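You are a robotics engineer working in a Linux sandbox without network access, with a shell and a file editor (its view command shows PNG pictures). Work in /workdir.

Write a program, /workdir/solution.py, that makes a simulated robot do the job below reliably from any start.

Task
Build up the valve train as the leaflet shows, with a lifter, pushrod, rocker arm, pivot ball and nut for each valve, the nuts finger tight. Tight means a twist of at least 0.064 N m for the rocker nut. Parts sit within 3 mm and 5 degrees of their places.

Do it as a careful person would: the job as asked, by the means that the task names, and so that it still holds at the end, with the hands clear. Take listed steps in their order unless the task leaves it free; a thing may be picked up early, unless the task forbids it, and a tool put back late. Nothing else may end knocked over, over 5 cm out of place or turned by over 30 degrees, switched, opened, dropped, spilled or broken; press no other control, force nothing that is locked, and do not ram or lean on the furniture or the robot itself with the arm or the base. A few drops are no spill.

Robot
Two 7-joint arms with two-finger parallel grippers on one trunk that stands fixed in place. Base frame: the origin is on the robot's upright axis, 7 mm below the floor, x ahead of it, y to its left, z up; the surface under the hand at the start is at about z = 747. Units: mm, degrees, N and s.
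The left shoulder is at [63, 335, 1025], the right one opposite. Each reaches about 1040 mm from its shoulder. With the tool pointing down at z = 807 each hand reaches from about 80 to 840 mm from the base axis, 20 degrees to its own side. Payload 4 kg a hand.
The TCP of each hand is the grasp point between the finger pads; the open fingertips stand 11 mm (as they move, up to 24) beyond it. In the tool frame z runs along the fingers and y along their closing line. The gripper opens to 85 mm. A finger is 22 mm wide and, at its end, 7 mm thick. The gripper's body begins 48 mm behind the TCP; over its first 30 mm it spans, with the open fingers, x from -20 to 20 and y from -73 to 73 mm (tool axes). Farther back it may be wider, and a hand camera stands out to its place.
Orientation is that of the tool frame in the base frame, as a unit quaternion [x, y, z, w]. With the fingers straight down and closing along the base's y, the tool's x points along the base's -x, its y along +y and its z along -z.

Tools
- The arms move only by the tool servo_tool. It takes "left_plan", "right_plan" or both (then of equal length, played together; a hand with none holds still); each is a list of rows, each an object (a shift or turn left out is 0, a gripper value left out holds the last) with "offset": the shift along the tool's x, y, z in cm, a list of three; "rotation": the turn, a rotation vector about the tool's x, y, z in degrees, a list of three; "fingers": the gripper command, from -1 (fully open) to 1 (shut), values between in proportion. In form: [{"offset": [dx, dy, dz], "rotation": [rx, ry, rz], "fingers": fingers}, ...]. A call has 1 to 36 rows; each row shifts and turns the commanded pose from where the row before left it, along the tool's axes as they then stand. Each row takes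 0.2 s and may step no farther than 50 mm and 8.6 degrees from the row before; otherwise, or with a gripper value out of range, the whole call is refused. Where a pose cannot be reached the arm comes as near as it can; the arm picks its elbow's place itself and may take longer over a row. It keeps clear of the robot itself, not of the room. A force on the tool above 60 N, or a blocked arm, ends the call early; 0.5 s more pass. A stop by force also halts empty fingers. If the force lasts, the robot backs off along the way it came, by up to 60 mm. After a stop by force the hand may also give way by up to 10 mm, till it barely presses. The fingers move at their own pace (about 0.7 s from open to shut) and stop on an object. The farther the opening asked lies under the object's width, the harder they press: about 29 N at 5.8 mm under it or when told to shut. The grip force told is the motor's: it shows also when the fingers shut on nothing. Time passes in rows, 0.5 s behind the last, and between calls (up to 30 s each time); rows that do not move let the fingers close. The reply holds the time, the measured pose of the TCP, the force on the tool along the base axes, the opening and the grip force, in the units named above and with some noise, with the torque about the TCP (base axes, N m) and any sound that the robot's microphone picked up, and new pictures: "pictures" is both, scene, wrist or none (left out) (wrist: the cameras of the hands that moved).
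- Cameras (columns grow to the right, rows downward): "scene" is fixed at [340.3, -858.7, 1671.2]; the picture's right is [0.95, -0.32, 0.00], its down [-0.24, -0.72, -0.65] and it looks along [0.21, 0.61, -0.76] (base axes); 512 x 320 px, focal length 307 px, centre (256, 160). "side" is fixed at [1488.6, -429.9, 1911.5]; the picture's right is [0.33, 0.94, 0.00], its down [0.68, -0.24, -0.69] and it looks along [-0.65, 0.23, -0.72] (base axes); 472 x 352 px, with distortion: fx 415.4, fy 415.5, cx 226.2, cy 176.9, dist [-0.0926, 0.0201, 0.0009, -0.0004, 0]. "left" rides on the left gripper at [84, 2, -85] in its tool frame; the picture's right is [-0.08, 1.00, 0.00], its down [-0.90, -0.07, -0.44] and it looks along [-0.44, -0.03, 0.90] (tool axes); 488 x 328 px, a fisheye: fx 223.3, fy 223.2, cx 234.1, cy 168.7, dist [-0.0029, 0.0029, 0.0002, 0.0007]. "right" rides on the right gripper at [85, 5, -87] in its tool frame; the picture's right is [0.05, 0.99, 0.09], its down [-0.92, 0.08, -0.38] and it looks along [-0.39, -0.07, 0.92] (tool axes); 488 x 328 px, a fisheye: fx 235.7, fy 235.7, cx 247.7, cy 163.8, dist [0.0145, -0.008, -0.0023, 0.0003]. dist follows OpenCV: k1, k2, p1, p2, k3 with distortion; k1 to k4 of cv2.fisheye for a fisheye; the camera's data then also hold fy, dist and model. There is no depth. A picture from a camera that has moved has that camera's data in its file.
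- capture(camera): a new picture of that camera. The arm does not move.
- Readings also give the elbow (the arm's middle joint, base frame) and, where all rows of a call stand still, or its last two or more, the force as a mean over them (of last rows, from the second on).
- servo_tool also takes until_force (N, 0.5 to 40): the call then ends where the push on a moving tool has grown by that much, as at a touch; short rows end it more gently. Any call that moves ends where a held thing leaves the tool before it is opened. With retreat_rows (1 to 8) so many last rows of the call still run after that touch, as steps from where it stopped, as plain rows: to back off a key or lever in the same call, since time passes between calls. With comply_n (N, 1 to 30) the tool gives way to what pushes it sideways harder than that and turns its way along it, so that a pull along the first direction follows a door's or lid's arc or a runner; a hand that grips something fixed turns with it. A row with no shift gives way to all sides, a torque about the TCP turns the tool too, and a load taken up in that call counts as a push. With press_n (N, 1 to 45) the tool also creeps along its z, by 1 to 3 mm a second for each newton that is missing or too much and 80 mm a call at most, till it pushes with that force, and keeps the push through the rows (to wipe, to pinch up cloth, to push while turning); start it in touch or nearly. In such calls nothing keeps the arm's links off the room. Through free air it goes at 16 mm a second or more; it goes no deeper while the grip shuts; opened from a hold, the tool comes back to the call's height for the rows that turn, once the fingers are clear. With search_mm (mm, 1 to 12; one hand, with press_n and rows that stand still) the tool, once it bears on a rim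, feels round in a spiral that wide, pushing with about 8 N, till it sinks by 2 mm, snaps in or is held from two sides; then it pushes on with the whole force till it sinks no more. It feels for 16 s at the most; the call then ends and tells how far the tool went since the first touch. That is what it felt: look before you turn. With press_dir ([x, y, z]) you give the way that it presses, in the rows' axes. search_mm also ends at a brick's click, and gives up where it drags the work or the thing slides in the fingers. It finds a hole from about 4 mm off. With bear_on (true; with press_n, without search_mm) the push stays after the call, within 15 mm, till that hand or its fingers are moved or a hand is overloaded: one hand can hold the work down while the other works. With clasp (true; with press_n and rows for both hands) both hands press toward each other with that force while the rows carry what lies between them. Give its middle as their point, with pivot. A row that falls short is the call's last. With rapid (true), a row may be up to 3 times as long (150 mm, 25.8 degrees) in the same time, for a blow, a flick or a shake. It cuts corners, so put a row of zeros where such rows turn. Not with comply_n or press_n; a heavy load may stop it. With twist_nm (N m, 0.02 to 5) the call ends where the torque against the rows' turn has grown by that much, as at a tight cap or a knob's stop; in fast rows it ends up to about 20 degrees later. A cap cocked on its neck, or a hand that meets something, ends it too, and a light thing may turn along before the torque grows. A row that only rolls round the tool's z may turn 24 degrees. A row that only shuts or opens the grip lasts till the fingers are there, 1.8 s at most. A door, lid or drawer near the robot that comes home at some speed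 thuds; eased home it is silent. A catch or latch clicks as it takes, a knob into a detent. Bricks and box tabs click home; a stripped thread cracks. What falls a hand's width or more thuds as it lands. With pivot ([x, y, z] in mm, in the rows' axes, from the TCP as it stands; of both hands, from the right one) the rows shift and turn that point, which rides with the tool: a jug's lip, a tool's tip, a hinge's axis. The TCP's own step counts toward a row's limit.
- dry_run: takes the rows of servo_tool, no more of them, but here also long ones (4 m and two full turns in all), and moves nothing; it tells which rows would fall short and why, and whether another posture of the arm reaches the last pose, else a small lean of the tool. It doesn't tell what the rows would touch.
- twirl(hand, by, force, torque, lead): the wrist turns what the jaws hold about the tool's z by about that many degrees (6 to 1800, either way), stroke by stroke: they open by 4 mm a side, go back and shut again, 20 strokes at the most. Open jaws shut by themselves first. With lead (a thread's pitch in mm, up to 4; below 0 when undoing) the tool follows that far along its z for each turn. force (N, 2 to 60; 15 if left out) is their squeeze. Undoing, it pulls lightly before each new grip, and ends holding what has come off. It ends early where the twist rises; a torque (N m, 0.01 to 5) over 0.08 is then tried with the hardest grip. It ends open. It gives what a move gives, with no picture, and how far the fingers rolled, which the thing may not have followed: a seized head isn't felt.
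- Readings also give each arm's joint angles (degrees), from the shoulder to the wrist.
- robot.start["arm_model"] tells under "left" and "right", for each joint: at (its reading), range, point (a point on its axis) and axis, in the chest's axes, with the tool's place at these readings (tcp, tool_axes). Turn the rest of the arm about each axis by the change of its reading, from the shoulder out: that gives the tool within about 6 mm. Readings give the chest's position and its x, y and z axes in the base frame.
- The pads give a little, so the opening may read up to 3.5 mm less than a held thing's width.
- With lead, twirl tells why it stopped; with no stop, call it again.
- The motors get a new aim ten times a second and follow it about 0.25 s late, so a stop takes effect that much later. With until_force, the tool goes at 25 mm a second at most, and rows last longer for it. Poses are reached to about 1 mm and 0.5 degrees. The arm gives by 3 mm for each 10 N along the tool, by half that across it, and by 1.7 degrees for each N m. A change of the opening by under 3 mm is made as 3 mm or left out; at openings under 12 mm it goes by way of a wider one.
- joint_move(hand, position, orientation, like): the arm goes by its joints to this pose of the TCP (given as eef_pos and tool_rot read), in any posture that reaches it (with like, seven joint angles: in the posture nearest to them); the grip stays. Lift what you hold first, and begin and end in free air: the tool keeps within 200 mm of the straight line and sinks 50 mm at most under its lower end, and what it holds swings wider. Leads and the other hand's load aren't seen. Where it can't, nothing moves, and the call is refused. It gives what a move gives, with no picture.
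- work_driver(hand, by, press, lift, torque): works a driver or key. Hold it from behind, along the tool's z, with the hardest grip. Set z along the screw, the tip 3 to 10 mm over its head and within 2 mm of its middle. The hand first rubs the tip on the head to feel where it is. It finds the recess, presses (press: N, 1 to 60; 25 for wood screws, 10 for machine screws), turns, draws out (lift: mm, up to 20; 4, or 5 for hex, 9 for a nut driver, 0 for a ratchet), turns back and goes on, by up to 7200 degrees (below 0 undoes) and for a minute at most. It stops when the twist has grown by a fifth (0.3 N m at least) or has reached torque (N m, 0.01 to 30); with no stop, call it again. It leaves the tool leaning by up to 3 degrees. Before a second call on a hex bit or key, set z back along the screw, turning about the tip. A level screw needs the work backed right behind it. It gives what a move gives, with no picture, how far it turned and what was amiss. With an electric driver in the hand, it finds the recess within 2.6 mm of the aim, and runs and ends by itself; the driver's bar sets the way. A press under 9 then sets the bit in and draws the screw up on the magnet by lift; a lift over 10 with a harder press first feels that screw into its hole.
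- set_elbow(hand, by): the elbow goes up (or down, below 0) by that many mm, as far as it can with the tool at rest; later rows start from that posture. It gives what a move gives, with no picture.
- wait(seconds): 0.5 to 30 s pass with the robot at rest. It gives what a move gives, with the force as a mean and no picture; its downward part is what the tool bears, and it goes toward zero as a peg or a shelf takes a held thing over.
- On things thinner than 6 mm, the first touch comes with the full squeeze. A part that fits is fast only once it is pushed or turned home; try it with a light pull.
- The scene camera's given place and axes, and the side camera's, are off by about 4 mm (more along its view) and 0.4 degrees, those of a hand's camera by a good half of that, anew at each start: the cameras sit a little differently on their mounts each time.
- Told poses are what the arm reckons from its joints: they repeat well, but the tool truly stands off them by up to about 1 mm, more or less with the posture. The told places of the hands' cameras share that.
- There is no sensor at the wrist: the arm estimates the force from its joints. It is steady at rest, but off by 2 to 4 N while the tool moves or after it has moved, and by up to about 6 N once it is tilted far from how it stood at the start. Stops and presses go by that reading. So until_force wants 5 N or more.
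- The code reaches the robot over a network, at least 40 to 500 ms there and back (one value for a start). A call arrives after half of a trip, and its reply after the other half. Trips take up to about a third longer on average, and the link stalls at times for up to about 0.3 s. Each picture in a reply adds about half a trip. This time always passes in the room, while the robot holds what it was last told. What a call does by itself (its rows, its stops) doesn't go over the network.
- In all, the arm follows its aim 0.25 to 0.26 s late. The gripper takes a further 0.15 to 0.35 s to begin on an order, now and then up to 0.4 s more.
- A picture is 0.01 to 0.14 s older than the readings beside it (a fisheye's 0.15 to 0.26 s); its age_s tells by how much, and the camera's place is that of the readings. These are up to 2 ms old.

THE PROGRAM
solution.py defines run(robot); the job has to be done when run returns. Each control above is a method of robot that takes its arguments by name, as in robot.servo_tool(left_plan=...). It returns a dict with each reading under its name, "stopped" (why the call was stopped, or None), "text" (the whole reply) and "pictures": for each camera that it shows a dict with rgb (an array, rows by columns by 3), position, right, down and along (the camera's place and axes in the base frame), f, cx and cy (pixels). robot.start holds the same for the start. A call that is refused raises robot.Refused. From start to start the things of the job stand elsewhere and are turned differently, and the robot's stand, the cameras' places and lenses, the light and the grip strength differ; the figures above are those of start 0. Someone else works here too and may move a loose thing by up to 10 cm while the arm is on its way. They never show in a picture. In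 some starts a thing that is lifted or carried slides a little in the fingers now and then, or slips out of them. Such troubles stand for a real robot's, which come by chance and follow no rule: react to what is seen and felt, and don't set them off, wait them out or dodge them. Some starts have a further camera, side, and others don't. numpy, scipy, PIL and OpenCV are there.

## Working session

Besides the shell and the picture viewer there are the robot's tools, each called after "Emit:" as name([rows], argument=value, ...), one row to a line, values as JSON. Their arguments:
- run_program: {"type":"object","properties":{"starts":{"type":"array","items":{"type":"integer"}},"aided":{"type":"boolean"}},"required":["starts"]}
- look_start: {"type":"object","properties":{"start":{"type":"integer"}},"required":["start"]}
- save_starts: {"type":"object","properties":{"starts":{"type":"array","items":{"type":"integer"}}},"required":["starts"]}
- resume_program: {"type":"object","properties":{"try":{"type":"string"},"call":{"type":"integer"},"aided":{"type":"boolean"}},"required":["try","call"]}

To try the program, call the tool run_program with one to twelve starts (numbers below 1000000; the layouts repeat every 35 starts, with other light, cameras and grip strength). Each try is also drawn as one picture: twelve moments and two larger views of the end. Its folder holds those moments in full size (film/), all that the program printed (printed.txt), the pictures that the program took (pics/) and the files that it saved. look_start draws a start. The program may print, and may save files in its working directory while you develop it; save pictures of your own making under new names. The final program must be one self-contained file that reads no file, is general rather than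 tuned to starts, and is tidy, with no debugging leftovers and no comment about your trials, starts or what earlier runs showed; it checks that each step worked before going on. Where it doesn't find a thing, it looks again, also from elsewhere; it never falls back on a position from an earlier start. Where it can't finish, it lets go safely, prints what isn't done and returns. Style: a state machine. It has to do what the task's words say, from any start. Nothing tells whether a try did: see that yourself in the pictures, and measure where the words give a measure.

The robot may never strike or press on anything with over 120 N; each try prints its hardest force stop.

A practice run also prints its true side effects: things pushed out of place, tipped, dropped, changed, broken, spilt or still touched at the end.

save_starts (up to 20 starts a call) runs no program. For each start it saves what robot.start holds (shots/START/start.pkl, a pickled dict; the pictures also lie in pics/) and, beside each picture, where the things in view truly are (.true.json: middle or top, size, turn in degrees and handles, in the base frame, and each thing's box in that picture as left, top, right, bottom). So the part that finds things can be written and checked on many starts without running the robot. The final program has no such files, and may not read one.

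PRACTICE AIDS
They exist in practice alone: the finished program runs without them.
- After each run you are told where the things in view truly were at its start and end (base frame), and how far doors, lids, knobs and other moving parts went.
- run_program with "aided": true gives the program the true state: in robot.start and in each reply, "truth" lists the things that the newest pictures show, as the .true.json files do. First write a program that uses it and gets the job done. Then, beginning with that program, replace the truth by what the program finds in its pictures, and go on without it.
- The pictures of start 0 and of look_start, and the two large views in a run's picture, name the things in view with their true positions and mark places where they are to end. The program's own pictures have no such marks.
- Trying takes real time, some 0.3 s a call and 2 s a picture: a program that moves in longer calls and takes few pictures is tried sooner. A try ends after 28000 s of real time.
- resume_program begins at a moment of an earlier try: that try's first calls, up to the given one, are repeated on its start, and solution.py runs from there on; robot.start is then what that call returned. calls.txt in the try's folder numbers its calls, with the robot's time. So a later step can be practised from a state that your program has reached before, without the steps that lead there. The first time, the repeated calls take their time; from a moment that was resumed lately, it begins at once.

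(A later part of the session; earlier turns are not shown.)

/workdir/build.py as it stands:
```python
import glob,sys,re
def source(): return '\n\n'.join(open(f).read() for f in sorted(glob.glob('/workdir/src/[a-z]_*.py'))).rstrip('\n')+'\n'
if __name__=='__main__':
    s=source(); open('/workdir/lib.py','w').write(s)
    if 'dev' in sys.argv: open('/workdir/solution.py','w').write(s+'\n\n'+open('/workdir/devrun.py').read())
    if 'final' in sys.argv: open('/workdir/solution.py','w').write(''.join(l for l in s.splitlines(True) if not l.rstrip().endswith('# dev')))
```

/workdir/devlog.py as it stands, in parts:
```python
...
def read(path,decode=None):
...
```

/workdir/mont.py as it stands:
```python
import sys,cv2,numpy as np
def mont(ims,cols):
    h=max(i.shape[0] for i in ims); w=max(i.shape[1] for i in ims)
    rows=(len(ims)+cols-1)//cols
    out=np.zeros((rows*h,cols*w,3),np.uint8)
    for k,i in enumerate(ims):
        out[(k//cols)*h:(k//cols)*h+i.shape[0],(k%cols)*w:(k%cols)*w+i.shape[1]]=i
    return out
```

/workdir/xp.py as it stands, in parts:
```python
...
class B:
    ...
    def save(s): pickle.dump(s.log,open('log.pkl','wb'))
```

```bash
cd /workdir && cat > t70.py <<'E'
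"""twirl calls: posture changes"""
from dv import *
np.set_printoptions(suppress=True,precision=0,linewidth=200)
n=0;rows=[]
for run in sys.argv[1:]:
  for d in sorted(glob.glob('/workdir/runs/%03d_start*'%int(run)),key=lambda p:int(p.split('start')[1])):
    try: L=devlog.read(d+'/log.pkl',0)
    except Exception as e: continue
    for i,e in enumerate(L):
        if e[0]=='twirl':
            h=e[1]['hand']; a=np.array(L[i-1][2][h+'_joint angles']); b=np.array(e[2][h+'_joint angles'])
            dp=np.array(e[2][h+'_eef_pos'])-L[i-1][2][h+'_eef_pos']; n+=1
            rows.append((h=='right',*a,np.abs(a-b).max()))
            if np.abs(a-b).max()>12 or np.linalg.norm(dp[:2])>2.5: print(d.split('runs/')[1],i,h[0],a,b,dp,'%.0f'%(e[2]['time_s']-L[i-1][2]['time_s']),e[2]['fingers rolled'],str(e[2]['stopped'])[:20])
print(n); np.save('/tmp/tw.npy',np.array(rows))
E
python t70.py 22 24 26 27 28; python - <<'E'
import sys; sys.path.insert(0,'/workdir')
import devlog
L=devlog.read('/workdir/runs/028_start53/log.pkl',0)
for i in (795,796): print(L[i][2]['text'][:1500]); print()
E
```

```text
022_start1 596 r [35. 30. -2. 77.  0. 73. 22.] [  54.   31.   31.   79.  -17.   74. -143.] [ 1.  0. -2.] 50 720.0 None
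022_start1 598 r [  54.   31.   31.   80.  -17.   73. -144.] [35. 30. -1. 79.  0. 71. -1.] [ 0.  0. -1.] 64 614.0 the twist at the wri
022_start1 638 r [31. 26. -0. 84. -0. 70. 28.] [  60.   30.   46.   86.  -22.   73. -133.] [ 0.  0. -3.] 52 720.0 None
022_start1 640 r [  61.   31.   47.   85.  -22.   74. -133.] [ 46.  26.  21.  85.  -8.  70. -46.] [ 0.  0. -1.] 63 603.0 the twist at the wri
022_start1 680 r [ 19.  20.   0.  93.  -0.  68. -20.] [  61.   29.   65.   95.  -28.   73. -173.] [ 0. -1. -2.] 52 720.0 None
022_start1 682 r [  62.   30.   66.   96.  -28.   72. -173.] [ 45.  22.  35.  96. -13.  66. -27.] [ 0.  0. -3.] 66 616.0 the twist at the wri
022_start1 721 r [ 16.  23. -13.  89.   5.  68. -16.] [  58.   28.   52.   91.  -24.   72. -168.] [ 1.  0. -2.] 52 720.0 None
022_start1 722 r [  58.   28.   52.   91.  -24.   72. -168.] [ 40.  23.  22.  91. -10.  68. -23.] [-1. -0. -2.] 66 616.0 the twist at the wri
022_start13 639 l [26. 55. -3. 28.  2. 90. 20.] [ 27.  56.   2.  26.  -2.  91. -18.] [ 0.  0. -1.] 43 359.0 the twist at the wri
022_start13 684 r [20. 55. -2. 26.  1. 97. 24.] [  25.   56.   20.   26.  -16.   98. -151.] [ 0.  0. -3.] 49 720.0 None
022_start13 686 r [  24.   56.   19.   25.  -16.   98. -152.] [20. 57. -3. 24.  3. 98. 10.] [ 0. -1. -2.] 48 361.0 the twist at the wri
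022_start14 791 r [26. 54. -3. 28.  1. 98. -7.] [ 28.  54.   9.  28. -10.  98. -94.] [ 0.  0. -0.] 31 292.0 the twist at the wri
022_start14 836 r [ 22.  48.  -1.  39.   1.  91. -18.] [  28.   48.   15.   40.  -10.   92. -102.] [-1.  0. -2.] 30 292.0 the twist at the wri
022_start14 916 r [ 16.  46.  -1.  45.   1.  88. -13.] [ 23.  46.  16.  46. -11.  89. -98.] [-0. -1. -2.] 30 302.0 the twist at the wri
022_start14 960 r [11. 44. -2. 49.  1. 86. -7.] [ 18.  44.  16.  49. -11.  87. -88.] [ 0. -0. -2.] 30 302.0 the twist at the wri
022_start18 1016 r [ 18.  32. -15.  71.   8.  78.   2.] [  46.   32.   33.   73.  -17.   79. -159.] [ 0.  0. -3.] 49 720.0 None
022_start18 1018 r [  45.   33.   33.   72.  -17.   80. -159.] [23. 32. -7. 71.  4. 78. -2.] [ 0.  0. -0.] 24 42.0 the twist at the wri
022_start18 1063 r [ 28.  34.  -7.  67.   4.  78. -15.] [ 36.  34.   8.  67.  -6.  79. -76.] [-1.  0. -0.] 14 60.0 the twist at the wri
022_start18 1133 r [ 41.  43.  -4.  50.   4.  86. -26.] [ 48.  44.  13.  49.  -8.  88. -99.] [-0.  0. -0.] 14 67.0 the twist at the wri
022_start19 602 l [22. 32. -1. 74.  1. 74. 13.] [ -2.  40. -48.  74.  30.  79. 171.] [-1. -0. -3.] 49 720.0 None
022_start19 604 l [ -3.  41. -50.  74.  31.  78. 171.] [  6.  35. -30.  75.  17.  74.  92.] [-0. -0. -3.] 64 682.0 the twist at the wri
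022_start19 656 l [16. 30. -2. 77.  1. 73. 18.] [ -9.  39. -50.  76.  30.  78. 175.] [ 0. -1. -3.] 50 720.0 None
022_start19 658 l [-10.  39. -51.  78.  31.  77. 175.] [ -0.  33. -30.  79.  18.  72.  98.] [ 1. -0. -4.] 65 682.0 the twist at the wri
022_start19 728 l [ 33.  37.  -0.  64.   0.  78. -27.] [ 14.  43. -40.  64.  27.  81. 135.] [ 0. -1. -3.] 49 720.0 None
022_start19 730 l [ 14.  42. -40.  65.  27.  80. 136.] [ 22.  39. -20.  66.  13.  77.  56.] [ 0. -0. -4.] 65 683.0 the twist at the wri
022_start23 538 r [ 4. 33.  2. 74. -1. 73. -7.] [  28.   37.   44.   76.  -26.   76. -167.] [ 0.  0. -3.] 49 720.0 None
022_start23 541 r [  27.   38.   44.   76.  -26.   77. -167.] [  6.  34.   5.  75.  -3.  72. -23.] [ 0.  0. -0.] 21 12.0 the twist at the wri
022_start23 583 r [  8.  34.   0.  72.  -0.  74. -12.] [  31.   38.   42.   74.  -26.   78. -173.] [ 0.  0. -3.] 49 720.0 None
022_start23 586 r [  32.   38.   44.   75.  -25.   76. -174.] [ 12.  34.   4.  74.  -2.  72. -29.] [ 0. -0.  0.] 21 12.0 the twist at the wri
022_start23 631 r [ 15.  36.   0.  70.   1.  73. -20.] [ 17.  36.   5.  70.  -2.  73. -36.] [-0. -0. -0.] 12 12.0 the twist at the wri
022_start23 674 r [18. 39. -2. 64.  1. 78.  6.] [  36.   41.   36.   66.  -24.   80. -158.] [-1.  0. -2.] 49 720.0 None
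022_start23 677 r [  36.   41.   35.   66.  -22.   79. -158.] [ 18.  38.  -3.  66.   2.  75. -12.] [-0. -0.  0.] 21 11.0 the twist at the wri
022_start24 655 r [26. 28. -1. 80.  0. 72. 22.] [  46.   30.   33.   82.  -17.   72. -143.] [-0. -1. -2.] 49 720.0 None
022_start24 658 r [  52.   31.   42.   83.  -21.   72. -139.] [  55.   32.   47.   83.  -24.   73. -156.] [-0.  0. -0.] 13 11.0 the twist at the wri
022_start24 699 r [ 20.  26.  -1.  84.   0.  70. -18.] [  53.   33.   53.   85.  -26.   76. -174.] [ 1. -0. -2.] 50 720.0 None
022_start24 702 r [  54.   33.   54.   87.  -27.   74. -174.] [ 29.  26.  13.  86.  -6.  69. -34.] [0. 0. 0.] 21 12.0 the twist at the wri
022_start24 772 r [ 14.  24.   1.  87.  -0.  69. -10.] [  48.   31.   55.   89.  -26.   74. -167.] [ 0.  0. -4.] 51 720.0 None
022_start24 775 r [  49.   32.   55.   89.  -26.   73. -167.] [ 24.  25.  15.  88.  -6.  68. -28.] [ 0.  0. -0.] 21 11.0 the twist at the wri
022_start24 860 r [  6.  23.  -2.  88.   0.  68. -20.] [  44.   31.   58.   90.  -27.   74. -174.] [ 0.  1. -3.] 50 720.0 None
022_start24 863 r [  44.   31.   58.   90.  -27.   73. -174.] [ 20.  24.  18.  90.  -7.  68. -34.] [ 0.  0. -0.] 21 12.0 the twist at the wri
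022_start30 707 r [ 25.  44.  -2.  51.   0.  85. -23.] [24. 44. -6. 51.  3. 85. -5.] [ 0.  0. -0.] 14 32.0 the twist at the wri
022_start30 799 r [ 14.  38.  -3.  61.  -0.  81. -12.] [13. 39. -7. 60.  3. 81.  4.] [0. 0. 0.] 13 32.0 the twist at the wri
022_start30 862 r [ 19.  40.  -3.  58.   0.  81. -18.] [ 23.  40.   5.  58.  -5.  82. -48.] [-0.  0.  0.] 12 22.0 the twist at the wri
022_start34 674 r [ 30.  27.  -1.  77.   0.  75. -19.] [  62.   34.   55.   79.  -28.   81. -175.] [ 0.  0. -3.] 50 720.0 None
022_start34 676 r [  63.   35.   56.   80.  -29.   80. -175.] [  48.   29.   28.   79.  -14.   76. -103.] [-0. -0. -2.] 39 322.0 the twist at the wri
022_start34 720 r [ 26.  23.   2.  84.  -0.  73. -12.] [  58.   30.   56.   85.  -25.   78. -170.] [ 0.  0. -3.] 52 720.0 None
022_start34 722 r [  58.   30.   54.   86.  -25.   77. -169.] [ 50.  27.  41.  86. -19.  75. -85.] [-0.  0. -2.] 40 316.0 the twist at the wri
022_start34 762 r [ 21.  35. -29.  68.  16.  80. -21.] [ 28.  33. -14.  69.   8.  79. -15.] [ 0. -1. -3.] 59 720.0 None
022_start34 763 r [ 28.  33. -14.  69.   8.  79. -15.] [  54.   35.   35.   71.  -19.   81. -175.] [-0.  0. -3.] 49 720.0 None
022_start34 764 r [  54.   35.   35.   71.  -19.   81. -175.] [ 43.  33.  14.  70.  -7.  79. -97.] [ 0. -0. -1.] 39 322.0 the twist at the wri
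022_start34 814 r [17. 20. -1. 89.  0. 71.  8.] [  51.   24.   50.   91.  -20.   74. -152.] [ 1.  0. -3.] 51 720.0 None
022_start34 816 r [  52.   25.   51.   91.  -20.   74. -150.] [ 43.  22.  36.  91. -14.  71. -72.] [ 0. -0. -2.] 39 311.0 the twist at the wri
024_start4 617 r [ 31.  25.   0.  82.  -0.  74. -14.] [  59.   29.   46.   84.  -21.   76. -175.] [-0. -0. -2.] 50 720.0 None
024_start4 620 r [  60.   28.   46.   85.  -21.   74. -176.] [39. 24. 12. 84. -5. 71. -4.] [-0. -0. -0.] 37 229.0 the twist at the wri
024_start4 665 r [ 20.  32. -29.  74.  15.  78. -16.] [ 27.  30. -16.  76.   8.  76. -12.] [-0.  0. -3.] 58 720.0 None
024_start4 667 r [ 29.  29. -12.  77.   6.  74. -10.] [  63.   32.   45.   79.  -22.   77. -167.] [-0. -0. -3.] 52 720.0 None
024_start4 668 r [  63.   32.   45.   79.  -22.   77. -167.] [ 53.  29.  26.  79. -12.  74. -50.] [-0. -0. -0.] 36 213.0 the twist at the wri
024_start4 714 r [23. 21. -2. 87.  1. 72. -8.] [  57.   25.   48.   89.  -19.   74. -169.] [ 0. -0. -2.] 51 720.0 None
024_start4 717 r [  57.   26.   49.   89.  -20.   74. -168.] [ 46.  23.  30.  89. -12.  71. -54.] [ 0.  0. -1.] 36 214.0 the twist at the wri
024_start7 678 r [ 23.  48.  -2.  39.   0.  93. -16.] [21. 49. -6. 39.  4. 93. 10.] [-1. -0. -1.] 27 189.0 the twist at the wri
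024_start7 733 r [ 18.  45.  -2.  46.   1.  91. -13.] [16. 45. -8. 46.  6. 92. 16.] [-1. -1. -0.] 27 199.0 the twist at the wri
024_start7 786 r [12. 38. -2. 57.  1. 84.  9.] [  30.   40.   35.   59.  -21.   86. -158.] [ 1.  1. -3.] 50 720.0 None
024_start7 789 r [  28.   41.   34.   58.  -21.   87. -158.] [ 14.  39.   0.  57.  -0.  85. -20.] [ 0.  0. -1.] 35 193.0 the twist at the wri
024_start7 849 r [  9.  36.   1.  62.   1.  83. -16.] [ 6. 37. -5. 61.  4. 84.  9.] [-1. -0. -1.] 27 199.0 the twist at the wri
024_start11 713 r [ 34.  30.  -0.  72.   0.  78. -21.] [  65.   38.   59.   75.  -33.   84. -175.] [ 0. -0. -3.] 50 720.0 None
024_start11 716 r [  66.   38.   60.   76.  -33.   83. -176.] [  58.   33.   40.   76.  -20.   78. -121.] [ 0.  0. -2.] 40 322.0 the twist at the wri
024_start11 760 r [ 28.  26.  -0.  80.  -0.  75. -15.] [  58.   30.   47.   81.  -23.   78. -176.] [ 0.  0. -3.] 50 720.0 None
024_start11 763 r [  59.   30.   48.   82.  -23.   77. -176.] [  55.   29.   41.   82.  -19.   75. -116.] [ 0.  0. -1.] 40 332.0 the twist at the wri
024_start12 568 r [-13.  27.   1.  79.  -0.  73.  -1.] [  16.   33.   50.   81.  -25.   78. -160.] [-1.  0. -3.] 50 720.0 None
024_start12 571 r [  15.   34.   49.   81.  -26.   77. -159.] [ -7.  29.  13.  80.  -8.  74. -23.] [-0. -0. -2.] 51 419.0 the twist at the wri
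024_start12 616 r [-1. 26. -1. 82.  0. 72.  1.] [  31.   32.   53.   85.  -26.   76. -156.] [ 0. -0. -4.] 50 720.0 None
024_start12 619 r [  32.   32.   53.   85.  -25.   76. -156.] [ 13.  27.  20.  84.  -9.  71. -18.] [ 0. -0. -2.] 52 429.0 the twist at the wri
024_start12 665 r [-6. 26.  2. 81. -1. 73.  8.] [  20.   31.   47.   83.  -23.   76. -152.] [ 0. -1. -2.] 50 720.0 None
024_start12 668 r [  21.   30.   46.   85.  -23.   74. -152.] [  8.  27.  24.  84. -12.  71.  -9.] [ 0.  0. -1.] 51 439.0 the twist at the wri
024_start12 722 r [ 5. 26. -1. 82.  0. 72. 25.] [  32.   29.   43.   84.  -21.   75. -137.] [-0. -0. -3.] 50 720.0 None
024_start12 725 r [  33.   29.   44.   86.  -21.   72. -137.] [ 22.  26.  26.  85. -12.  70. -48.] [-0. -0. -1.] 50 424.0 the twist at the wri
024_start16 567 r [ 24.  26.   1.  81.  -0.  74. -11.] [  51.   30.   44.   82.  -21.   77. -173.] [ 0.  0. -3.] 50 720.0 None
024_start16 570 r [  51.   30.   44.   83.  -21.   75. -173.] [ 38.  26.  23.  82. -11.  73. -14.] [-0. -0. -0.] 38 239.0 the twist at the wri
024_start16 618 r [ 10.  24. -11.  84.   4.  73.  -8.] [  47.   28.   46.   86.  -21.   76. -165.] [ 0.  0. -2.] 51 720.0 None
024_start16 620 r [  47.   27.   46.   87.  -21.   75. -165.] [ 29.  24.  19.  86. -10.  72. -30.] [-0. -0. -0.] 38 264.0 the twist at the wri
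024_start16 672 r [ 3. 19. -1. 90.  0. 70. 24.] [  40.   26.   54.   91.  -21.   74. -135.] [ 1.  0. -3.] 51 720.0 None
024_start16 675 r [  39.   27.   54.   90.  -22.   76. -134.] [ 28.  23.  36.  90. -13.  73. -33.] [ 0.  0. -0.] 37 241.0 the twist at the wri
024_start16 724 r [10. 21. -1. 88.  0. 71. 16.] [  45.   26.   53.   90.  -22.   75. -143.] [ 1. -0. -2.] 52 720.0 None
024_start16 727 r [  46.   25.   52.   92.  -21.   72. -143.] [ 36.  22.  36.  91. -14.  70. -43.] [ 1.  1. -0.] 38 243.0 the twist at the wri
024_start17 699 l [ 48.  49.  -1.  39.   0.  92. -17.] [ 39.  52. -32.  39.  25.  94. 153.] [ 0. -1. -3.] 49 720.0 None
024_start17 702 l [ 37.  51. -34.  42.  26.  91. 152.] [ 40.  50. -25.  41.  19.  91. 106.] [ 0. -0. -0.] 26 151.0 the twist at the wri
024_start17 748 l [ 44.  41.  -1.  53.   1.  85. -13.] [ 29.  47. -40.  52.  28.  89. 152.] [ 0. -0. -3.] 49 720.0 None
024_start17 751 l [ 28.  47. -42.  54.  29.  87. 152.] [ 31.  45. -31.  55.  21.  85. 107.] [-0.  0. -1.] 26 152.0 the twist at the wri
024_start17 796 l [40. 35.  1. 65. -0. 80. -8.] [ 18.  42. -45.  65.  28.  83. 154.] [ 0. -0. -3.] 49 720.0 None
024_start17 799 l [ 18.  43. -47.  64.  30.  84. 153.] [ 22.  40. -35.  64.  22.  82. 108.] [-0.  0. -1.] 26 151.0 the twist at the wri
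024_start17 848 l [ 35.  31.   1.  73.  -0.  77. -18.] [ 11.  37. -45.  72.  26.  80. 143.] [ 0.  0. -3.] 50 720.0 None
024_start17 851 l [ 10.  39. -46.  72.  27.  81. 142.] [ 15.  36. -36.  72.  20.  79. 102.] [ 0. -0. -1.] 26 172.0 the twist at the wri
024_start25 566 l [ 42.  34.  -0.  68.   0.  77. -27.] [ 21.  41. -43.  67.  27.  82. 134.] [ 0.  1. -3.] 49 720.0 None
024_start25 568 l [ 21.  41. -44.  68.  28.  81. 134.] [ 37.  36. -11.  68.   7.  78.   7.] [-0.  0. -2.] 63 633.0 the twist at the wri
024_start25 618 r [ 40.  39.  -8.  62.   4.  80. -18.] [ 44.  39.  -1.  62.  -1.  80. -50.] [ 1.  0. -2.] 56 611.0 the twist at the wri
024_start25 665 r [ 46.  46.  -6.  49.   4.  86. -21.] [ 48.  45.   1.  50.  -2.  86. -53.] [-0. -0. -3.] 56 626.0 the twist at the wri
024_start25 713 r [ 39.  32.  -2.  72.   1.  76. -12.] [  62.   35.   38.   74.  -21.   77. -175.] [-1.  0. -3.] 49 720.0 None
024_start25 715 r [  62.   36.   40.   74.  -22.   78. -176.] [ 44.  33.   5.  74.  -2.  74. -59.] [-0.  0. -3.] 65 630.0 the twist at the wri
024_start26 711 r [ 39.  50.  -2.  39.   2.  90. -25.] [37. 50. -8. 41.  7. 89.  6.] [-1.  0. -3.] 64 687.0 the twist at the wri
024_start26 761 r [31. 45. -7. 50.  4. 85. -7.] [ 38.  44.   9.  52.  -8.  85. -81.] [ 0.  0. -2.] 57 672.0 the twist at the wri
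024_start26 810 r [ 25.  37.  -1.  65.   1.  79. -27.] [  35.   38.   19.   66.  -12.   80. -106.] [ 0. -1. -3.] 56 652.0 the twist at the wri
024_start26 880 r [30. 39. -2. 60.  1. 80. 29.] [  43.   40.   28.   62.  -18.   82. -138.] [ 1. -1. -1.] 49 720.0 None
024_start26 882 r [  43.   40.   27.   63.  -17.   80. -139.] [ 32.  39.   5.  62.  -4.  78. -54.] [-1. -0. -1.] 64 662.0 the twist at the wri
026_start27 608 r [ 35.  29.  -1.  80.   0.  71. -19.] [  67.   36.   53.   81.  -28.   77. -175.] [-0.  0. -2.] 50 720.0 None
026_start27 610 r [  67.   36.   53.   81.  -29.   77. -176.] [ 51.  30.  24.  81. -11.  71. -94.] [ 0. -0. -2.] 52 477.0 the twist at the wri
026_start27 655 r [44. 38. -1. 64.  1. 78. 17.] [  58.   40.   28.   65.  -18.   80. -150.] [-0. -1. -2.] 48 720.0 None
026_start27 657 r [  58.   39.   26.   65.  -17.   79. -151.] [ 46.  38.   3.  65.  -3.  77. -64.] [ 0. -1. -1.] 51 487.0 the twist at the wri
026_start27 715 l [ 45.  40.   0.  61.  -0.  80. -17.] [ 27.  46. -42.  60.  29.  84. 145.] [ 0.  0. -3.] 56 720.0 None
026_start27 717 l [ 27.  46. -42.  60.  30.  84. 145.] [ 34.  42. -24.  61.  18.  80.  70.] [-1.  0. -1.] 52 496.0 the twist at the wri
026_start27 766 l [37. 30. -1. 79.  1. 72.  5.] [  9.  39. -52.  78.  31.  77. 161.] [ 0. -0. -2.] 48 720.0 None
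026_start27 768 l [  8.  40. -54.  78.  32.  77. 161.] [ 18.  33. -31.  79.  17.  72.  77.] [ 0.  1. -1.] 51 487.0 the twist at the wri
026_start28 715 r [ 28.  28.   1.  77.  -0.  75. -12.] [  54.   32.   45.   78.  -22.   79. -174.] [-1. -1. -3.] 50 720.0 None
026_start28 718 r [  53.   33.   45.   78.  -23.   79. -173.] [ 35.  29.  12.  77.  -7.  75. -20.] [-0. -0. -1.] 38 229.0 the twist at the wri
026_start28 765 r [20. 25. -2. 82.  1. 74. -7.] [  51.   30.   48.   84.  -23.   77. -166.] [ 0. -1. -4.] 51 720.0 None
026_start28 768 r [  52.   29.   49.   85.  -22.   75. -166.] [ 33.  25.  16.  84.  -6.  71. -10.] [-0. -0. -1.] 37 239.0 the twist at the wri
< truncated lines 116-208 >
....  88.   0.  70. -16.] [  52.   31.   60.   90.  -28.   76. -169.] [ 0.  0. -3.] 51 720.0 None
027_start43 942 r [  52.   30.   60.   91.  -27.   74. -169.] [ 44.  26.  46.  92. -20.  70. -88.] [ 0.  0. -2.] 40 316.0 the twist at the wri
027_start43 1015 r [ -7.  22. -19.  90.   7.  69. -15.] [  47.   30.   62.   93.  -28.   74. -162.] [ 0.  0. -4.] 52 720.0 None
027_start43 1018 r [  49.   30.   64.   94.  -28.   73. -161.] [ 43.  26.  52.  94. -22.  70. -90.] [-0.  1. -1.] 39 326.0 the twist at the wri
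027_start46 748 r [ 35.  30.   0.  73.   0.  77. -21.] [  65.   39.   59.   74.  -33.   85. -175.] [ 1.  0. -4.] 51 720.0 None
027_start46 751 r [  66.   38.   59.   76.  -33.   82. -176.] [  55.   32.   36.   76.  -18.   77. -121.] [-0.  0. -1.] 39 322.0 the twist at the wri
027_start46 800 r [ 30.  26.   1.  80.  -0.  75. -15.] [  58.   31.   49.   81.  -23.   79. -176.] [ 1.  0. -4.] 51 720.0 None
027_start46 803 r [  59.   31.   48.   83.  -23.   76. -175.] [  55.   29.   41.   83.  -19.   75. -118.] [ 0. -0. -2.] 40 332.0 the twist at the wri
027_start48 766 r [ 20.  57.  -1.  22.   0. 100.  24.] [  24.   57.   19.   23.  -16.  100. -152.] [ 0.  1. -3.] 49 720.0 None
027_start48 768 r [  24.   57.   18.   23.  -15.  100. -153.] [ 20.  58.  -2.  21.   2. 100.  13.] [ 1.  0. -1.] 48 361.0 the twist at the wri
027_start49 712 r [ 27.  56.  -1.  24.   1. 101.  -8.] [ 30.  55.  10.  25.  -7. 100. -93.] [-0.  1. -2.] 30 292.0 the twist at the wri
027_start49 764 r [ 24.  50.   0.  37.   2.  93. -18.] [  28.   50.   15.   36.  -10.   95. -100.] [ 0.  0. -2.] 30 292.0 the twist at the wri
027_start49 859 r [ 17.  48.  -1.  40.   1.  93. -12.] [  23.   48.   18.   42.  -13.   93. -111.] [ 0.  0. -1.] 31 302.0 the twist at the wri
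027_start49 907 r [11. 44. -2. 49.  1. 86. -7.] [ 9. 44. -8. 49.  6. 86. 23.] [ 0. -0. -2.] 40 379.0 the twist at the wri
027_start50 575 r [43. 48. -3. 44.  2. 87. 28.] [  52.   49.   25.   46.  -19.   88. -143.] [ 0.  0. -2.] 49 720.0 None
027_start50 577 r [  52.   49.   23.   47.  -17.   87. -144.] [40. 48. -9. 48.  7. 83.  0.] [ 1.  0. -3.] 64 616.0 the twist at the wri
027_start50 628 l [ 40.  41.  -1.  59.   1.  80. -22.] [ 24.  47. -40.  57.  28.  85. 142.] [ 1. -0. -3.] 49 720.0 None
027_start50 630 l [ 24.  47. -40.  58.  29.  84. 141.] [38. 42. -7. 59.  5. 80.  3.] [-1.  0. -3.] 63 616.0 the twist at the wri
027_start50 679 l [ 36.  36.  -0.  68.  -0.  76. -18.] [ 15.  43. -44.  66.  28.  80. 143.] [-0. -0. -4.] 48 720.0 None
027_start50 681 l [ 16.  44. -44.  66.  29.  81. 143.] [32. 38. -8. 68.  5. 75.  6.] [ 0. -0. -2.] 63 616.0 the twist at the wri
027_start50 746 r [ 38.  42.  -4.  58.   1.  80. -30.] [ 40.  42.   2.  58.  -3.  80. -52.] [ 0.  0. -2.] 55 616.0 the twist at the wri
027_start51 585 r [ 25.  26.   1.  80.  -0.  74. -11.] [  51.   30.   45.   82.  -21.   76. -173.] [ 0. -0. -3.] 50 720.0 None
027_start51 588 r [  50.   31.   45.   82.  -22.   77. -172.] [ 30.  27.  10.  81.  -5.  74. -21.] [-0.  1. -1.] 37 229.0 the twist at the wri
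027_start51 634 r [17. 23. -1. 85. -0. 72. -5.] [  49.   28.   48.   86.  -21.   75. -166.] [ 0.  0. -4.] 51 720.0 None
027_start51 637 r [  51.   31.   54.   86.  -25.   77. -162.] [ 26.  24.  13.  85.  -6.  73. -10.] [-0. -0. -1.] 37 239.0 the twist at the wri
027_start51 689 r [ 3. 20. -0. 90. -0. 71. 24.] [  40.   25.   54.   92.  -22.   74. -135.] [ 0. -0. -3.] 51 720.0 None
027_start51 692 r [  41.   26.   56.   93.  -24.   73. -133.] [ 28.  22.  36.  92. -15.  71. -32.] [ 0. -0. -1.] 36 241.0 the twist at the wri
027_start51 743 r [10. 21. -1. 88.  0. 72. 16.] [  44.   26.   51.   90.  -21.   74. -143.] [ 1.  0. -2.] 52 720.0 None
027_start51 746 r [  46.   26.   53.   91.  -22.   73. -142.] [ 34.  22.  34.  91. -14.  70. -41.] [-0. -0. -1.] 36 243.0 the twist at the wri
028_start39 694 r [41. 33. -1. 68.  0. 79. 20.] [  56.   34.   28.   69.  -16.   80. -148.] [-0.  0. -3.] 50 720.0 None
028_start39 697 r [  55.   34.   26.   70.  -14.   78. -150.] [ 40.  33.  -3.  70.   2.  76. -34.] [-0. -0. -1.] 36 223.0 the twist at the wri
028_start39 745 r [ 31.  24.   0.  82.  -0.  73. -14.] [  59.   28.   45.   84.  -21.   76. -175.] [ 0. -0. -3.] 51 720.0 None
028_start39 748 r [  60.   29.   46.   85.  -21.   74. -175.] [39. 24. 12. 85. -4. 70. -9.] [-0. -0. -1.] 38 229.0 the twist at the wri
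028_start39 795 r [36. 28. -0. 76.  0. 76. -5.] [  58.   31.   36.   77.  -18.   78. -170.] [ 0. -0. -3.] 50 720.0 None
028_start39 798 r [  58.   31.   36.   78.  -18.   76. -171.] [ 52.  30.  26.  78. -12.  74. -49.] [ 0.  0. -2.] 37 213.0 the twist at the wri
028_start39 841 r [ 14.  22. -15.  86.   6.  72.   2.] [  57.   26.   50.   89.  -21.   75. -152.] [-0.  0. -4.] 53 720.0 None
028_start39 844 r [  58.   26.   49.   90.  -20.   72. -153.] [ 47.  23.  32.  90. -12.  70. -38.] [ 0. -0. -1.] 37 233.0 the twist at the wri
028_start41 809 l [ 18.  25.  -2.  81.   1.  74. -24.] [ -9.  33. -48.  80.  25.  77. 135.] [ 1. -1. -3.] 50 720.0 None
028_start41 811 l [-10.  33. -48.  82.  25.  75. 136.] [ -8.  31. -45.  83.  23.  74. 116.] [ 0.  0. -2.] 54 552.0 the twist at the wri
028_start41 855 l [12. 23. -1. 85.  1. 72. -2.] [-20.  32. -54.  85.  27.  76. 155.] [ 1. -1. -2.] 50 720.0 None
028_start41 857 l [-21.  32. -55.  86.  27.  75. 155.] [ -4.  24. -24.  87.  10.  70.  28.] [-1.  0. -2.] 62 570.0 the twist at the wri
028_start41 901 l [  5.  21.  -0.  88.   0.  71. -10.] [-29.  30. -53.  87.  24.  75. 148.] [-1. -0. -2.] 51 720.0 None
028_start41 903 l [-28.  31. -54.  87.  25.  75. 148.] [-29.  32. -55.  87.  26.  76. 126.] [ 0. -0. -2.] 55 542.0 the twist at the wri
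028_start41 950 l [-3. 20. -2. 89.  1. 71. 12.] [-39.  31. -59.  88.  28.  76. 167.] [-0. -1. -4.] 51 720.0 None
028_start41 952 l [-39.  32. -60.  89.  28.  75. 168.] [-25.  23. -33.  90.  13.  69.  38.] [-0.  0. -3.] 64 570.0 the twist at the wri
028_start47 808 r [-13.  27.   1.  80.  -0.  72. -16.] [  20.   35.   57.   82.  -29.   78. -171.] [-0. -0. -2.] 49 720.0 None
028_start47 811 r [  19.   36.   57.   82.  -30.   79. -171.] [ -0.  29.  22.  81. -11.  73. -34.] [ 1. -0. -2.] 50 435.0 the twist at the wri
028_start47 852 r [-1. 26. -1. 83.  0. 72.  1.] [  31.   32.   53.   84.  -26.   76. -155.] [ 0. -0. -3.] 57 720.0 None
028_start47 855 r [  32.   32.   53.   86.  -26.   74. -156.] [ 13.  26.  22.  85. -10.  70. -21.] [-1.  0. -1.] 51 429.0 the twist at the wri
028_start47 905 r [-7. 26.  1. 81. -1. 73.  9.] [  20.   31.   47.   83.  -23.   76. -152.] [ 1. -0. -3.] 50 720.0 None
028_start47 908 r [  26.   33.   56.   85.  -28.   75. -148.] [  8.  27.  24.  85. -11.  70.  -7.] [-1.  0. -2.] 50 439.0 the twist at the wri
028_start47 960 r [ 4. 26. -1. 82.  1. 72. 24.] [  32.   30.   43.   84.  -20.   75. -137.] [-1.  1. -3.] 50 720.0 None
028_start47 963 r [  32.   30.   43.   84.  -21.   75. -136.] [ 20.  28.  24.  83. -11.  72. -48.] [ 0. -0. -1.] 50 423.0 the twist at the wri
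028_start52 611 r [ 16.  28. -23.  79.  11.  75. -11.] [  55.   29.   41.   82.  -19.   75. -164.] [-0. -0. -2.] 58 720.0 None
028_start52 614 r [  60.   32.   50.   82.  -24.   77. -159.] [  59.   32.   47.   82.  -23.   76. -116.] [-0. -0. -2.] 26 172.0 the twist at the wri
028_start52 663 r [ 39.  36.  -4.  66.   4.  77. -31.] [ 33.  36. -15.  66.  10.  78.  11.] [ 0. -0. -1.] 27 189.0 the twist at the wri
028_start52 709 r [ 35.  31.  -0.  73.  -0.  75. -23.] [ 73.  44.  72.  78. -43.  87.  -6.] [-19.  11. -13.] 52 220.0 the grip shut on not
028_start52 718 r [ 68.  43.  67.  73. -39.  88.   7.] [ 50.  33.  26.  72. -14.  79. -22.] [-0.  0. -3.] 55 579.0 the twist at the wri
028_start52 764 r [ 25.  23.   1.  86.  -0.  72. -10.] [  57.   29.   53.   86.  -23.   77. -169.] [ 0. -0. -3.] 52 720.0 None
028_start52 767 r [  56.   29.   52.   87.  -24.   76. -169.] [  50.   26.   41.   88.  -19.   72. -128.] [-1.  0. -2.] 27 164.0 the twist at the wri
028_start53 795 r [ 26.  32.   1.  70.  -2.  79. -22.] [  60.   67.  112.   73.  -73.  118. -175.] [-1. -1. -4.] 61 720.0 None
028_start53 796 r [  60.   67.  112.   73.  -73.  118. -175.] [ 64.  46.  76.  76. -45.  92. -10.] [-18.  12.  -6.] 17 0.0 the grip shut on not
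028_start54 861 l [22. 32. -1. 74.  0. 74. 12.] [ -3.  40. -50.  74.  30.  78. 171.] [ 0. -0. -2.] 49 720.0 None
028_start54 863 l [ -4.  41. -51.  74.  30.  78. 171.] [  6.  35. -29.  75.  16.  73.  88.] [ 0. -0. -2.] 65 682.0 the twist at the wri
028_start54 912 l [ 32.  37.  -0.  64.  -0.  78. -27.] [ 14.  44. -40.  63.  27.  83. 136.] [ 0. -1. -3.] 49 720.0 None
028_start54 914 l [ 15.  44. -40.  63.  27.  83. 136.] [ 24.  40. -19.  64.  14.  79.  56.] [-0.  0. -4.] 65 682.0 the twist at the wri
028_start54 973 l [17. 30. -1. 77.  0. 73. 18.] [ -9.  38. -50.  76.  29.  78. 175.] [ 0. -0. -3.] 49 720.0 None
028_start54 975 l [-10.  39. -52.  77.  30.  78. 176.] [ -0.  34. -30.  77.  16.  73.  94.] [-1. -1. -3.] 64 682.0 the twist at the wri
028_start54 1052 l [ 28.  34.   1.  70.  -0.  76. -22.] [  8.  40. -42.  69.  27.  79. 139.] [ 0. -0. -3.] 49 720.0 None
028_start54 1054 l [  7.  40. -42.  71.  27.  78. 139.] [ 17.  36. -22.  72.  13.  74.  60.] [-1. -0. -3.] 65 682.0 the twist at the wri
028_start55 583 r [37. 38. -2. 62.  1. 81. 17.] [  51.   39.   29.   64.  -18.   82. -150.] [ 0. -1. -2.] 49 720.0 None
028_start55 585 r [  51.   38.   28.   64.  -17.   81. -151.] [ 32.  38. -11.  63.   6.  79.  -1.] [ 0.  0. -0.] 50 409.0 the twist at the wri
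028_start55 629 r [  7.  27. -26.  84.  12.  72.  -8.] [  52.   29.   47.   85.  -22.   75. -158.] [ 0.  0. -2.] 52 720.0 None
028_start55 631 r [  53.   30.   48.   86.  -23.   75. -157.] [33. 25. 15. 85. -7. 71. -2.] [-1. -0. -0.] 51 429.0 the twist at the wri
028_start55 676 r [ 12.  31. -27.  77.  14.  75. -15.] [ 20.  29. -14.  78.   8.  74. -10.] [-0.  0. -0.] 58 720.0 None
028_start55 677 r [ 20.  29. -14.  78.   8.  74. -10.] [  55.   32.   45.   80.  -23.   77. -165.] [-0.  0. -1.] 50 720.0 None
028_start55 678 r [  55.   32.   45.   80.  -23.   77. -165.] [ 36.  28.  13.  79.  -6.  74. -12.] [-0.  0. -1.] 51 419.0 the twist at the wri
028_start55 726 r [32. 33. -2. 70.  1. 77. -9.] [  53.   35.   36.   73.  -20.   78. -174.] [-0.  0. -1.] 49 720.0 None
028_start55 728 r [  53.   34.   35.   73.  -19.   77. -175.] [ 32.  32.  -2.  73.   1.  74. -36.] [ 0. -0. -1.] 51 425.0 the twist at the wri
028_start56 598 r [ 32.  27.   0.  80.  -0.  74. -21.] [  66.   35.   59.   82.  -30.   80. -176.] [-0. -1. -4.] 50 720.0 None
028_start56 600 r [  66.   34.   58.   82.  -30.   79. -175.] [ 46.  27.  24.  82. -12.  72. -77.] [-0.  0. -3.] 65 656.0 the twist at the wri
028_start56 643 r [ 26.  23.  -1.  86.   0.  71. -15.] [  58.   27.   48.   88.  -21.   74. -175.] [ 0. -0. -4.] 50 720.0 None
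028_start56 645 r [  62.   30.   56.   88.  -26.   76. -170.] [ 50.  26.  36.  88. -16.  72. -54.] [ 0.  0. -3.] 66 639.0 the twist at the wri
028_start56 700 r [14. 17.  0. 94.  0. 69. 13.] [  52.   22.   55.   96.  -19.   71. -147.] [-1.  0. -3.] 52 720.0 None
028_start56 702 r [  52.   22.   54.   96.  -19.   71. -147.] [ 39.  18.  34.  97. -11.  68. -27.] [-1. -0. -3.] 66 629.0 the twist at the wri
028_start56 746 r [ 20.  20.   0.  90.  -0.  70. -23.] [  62.   29.   66.   93.  -28.   76. -175.] [-1. -0. -3.] 52 720.0 None
028_start56 748 r [  63.   29.   67.   94.  -28.   75. -176.] [ 47.  22.  39.  94. -15.  69. -66.] [ 0.  0. -3.] 67 635.0 the twist at the wri
028_start57 810 r [  9.  30.   1.  76.  -1.  74. -20.] [  39.   37.   56.   78.  -31.   80. -176.] [-0.  0.  0.] 50 720.0 None
028_start57 812 r [  40.   38.   57.   79.  -31.   80. -175.] [  27.   32.   32.   78.  -16.   74. -102.] [-1. -1. -3.] 65 682.0 the twist at the wri
028_start57 985 r [ 23.  36.  -3.  66.   1.  78. -22.] [ 30.  36.  12.  68.  -8.  77. -79.] [ 0. -0. -3.] 55 652.0 the twist at the wri
028_start57 1042 r [ 19.  33.  -1.  72.   0.  76. -17.] [  46.   38.   49.   74.  -29.   81. -175.] [ 1.  1. -1.] 49 720.0 None
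028_start57 1044 r [  46.   38.   50.   74.  -29.   80. -175.] [ 30.  33.  18.  74. -11.  74. -75.] [-0. -0. -3.] 65 656.0 the twist at the wri
028_start57 1100 r [13. 31. -1. 75.  0. 74. 19.] [  37.   34.   40.   76.  -21.   78. -144.] [ 1.  1. -2.] 49 720.0 None
028_start57 1102 r [  36.   35.   40.   76.  -22.   78. -144.] [ 22.  32.  15.  75.  -9.  74. -36.] [ 0. -0. -2.] 64 638.0 the twist at the wri
028_start58 1224 r [ 4. 33.  0. 74. -0. 73. -7.] [  27.   37.   44.   77.  -26.   76. -168.] [-0.  0. -3.] 49 720.0 None
028_start58 1227 r [  28.   38.   44.   76.  -26.   76. -168.] [  6.  33.   5.  75.  -3.  72. -22.] [ 0. -0.  0.] 21 2.0 the twist at the wri
028_start58 1279 r [ 10.  34.   2.  72.  -0.  74. -12.] [  31.   38.   43.   74.  -26.   78. -173.] [-0. -0. -3.] 48 720.0 None
028_start58 1282 r [  31.   38.   43.   74.  -26.   77. -173.] [ 10.  34.   4.  74.  -3.  72. -28.] [-0.  0. -0.] 21 12.0 the twist at the wri
028_start58 1417 r [19. 39. -1. 64.  1. 78. 22.] [  35.   41.   34.   65.  -22.   80. -143.] [ 0.  0. -3.] 56 720.0 None
028_start58 1420 r [  34.   40.   31.   67.  -20.   78. -144.] [16. 39. -5. 65.  3. 76. -4.] [-0.  0. -0.] 21 12.0 the twist at the wri
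689
time_s: 2444.7
left_eef_pos: [238.4, 710.4, 1146.4]
left_tool_rot: [0.843, 0.537, 0.001, -0.002]
left_contact_force: [0.0, 0.4, 0.9]
left_mean force: [-0.1, 0.44, 0.81]
left_moment: [-0.09, -0.1, 0.11]
left_finger_gap: 37.5
left_grip_force: 0.0
left_joint angles: [-62.9, 14.5, 2.9, 71.2, -0.6, 94.1, 0.6]
left_elbow: [103.2, 426.0, 1432.0]
right_eef_pos: [526.2, -95.1, 1005.8]
right_tool_rot: [0.144, 0.99, 0.004, -0.008]
right_contact_force: [-2.2, 2.1, 1.2]
right_mean force: [-2.08, 2.38, 1.1]
right_moment: [-0.39, -0.52, 0.06]
right_finger_gap: 26.0
right_grip_force: 0.0
right_joint angles: [60.4, 67.4, 112.2, 73.1, -73.0, 117.5, -175.3]
right_elbow: [265.0, 2.8, 1181.0]
chest position: [0.0, -0.2, 1024.9]
chest axes: [[1.0, 0.0, 0.0], [0.0, 1.0, 0.0], [0.0, 0.0, 1.0]]
fingers rolled: 720.0
strokes: 6

time_s: 2461.4
left_eef_pos: [238.6, 710.3, 1146.2]
left_tool_rot: [0.843, 0.537, 0.001, -0.002]
left_contact_force: [-1.1, 0.7, 1.0]
left_mean force: [-1.1, 0.74, 0.84]
left_moment: [-0.14, -0.26, 0.07]
left_finger_gap: 37.5
left_grip_force: 0.2
left_joint angles: [-62.9, 14.5, 2.9, 71.2, -0.6, 94.1, 0.6]
left_elbow: [103.2, 426.0, 1432.0]
right_eef_pos: [507.8, -83.1, 999.4]
right_tool_rot: [0.99, -0.143, -0.015, -0.004]
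right_contact_force: [-2.7, 2.0, 1.6]
right_mean force: [-2.76, 1.81, 1.59]
right_moment: [-0.12, -0.49, 0.15]
right_finger_gap: 0.0
right_grip_force: 34.1
right_joint angles: [64.0, 46.1, 76.1, 75.8, -44.9, 91.9, -10.3]
right_elbow: [204.1, -58.2, 1311.9]
chest position: [0.0, -0.2, 1024.9]
chest axes: [[1.0, 0.0, 0.0], [0.0, 1.0, 0.0], [0.0, 0.0, 1.0]]
fingers rolled: 0.0
strokes: 0
stopped: the grip shut on nothing
```

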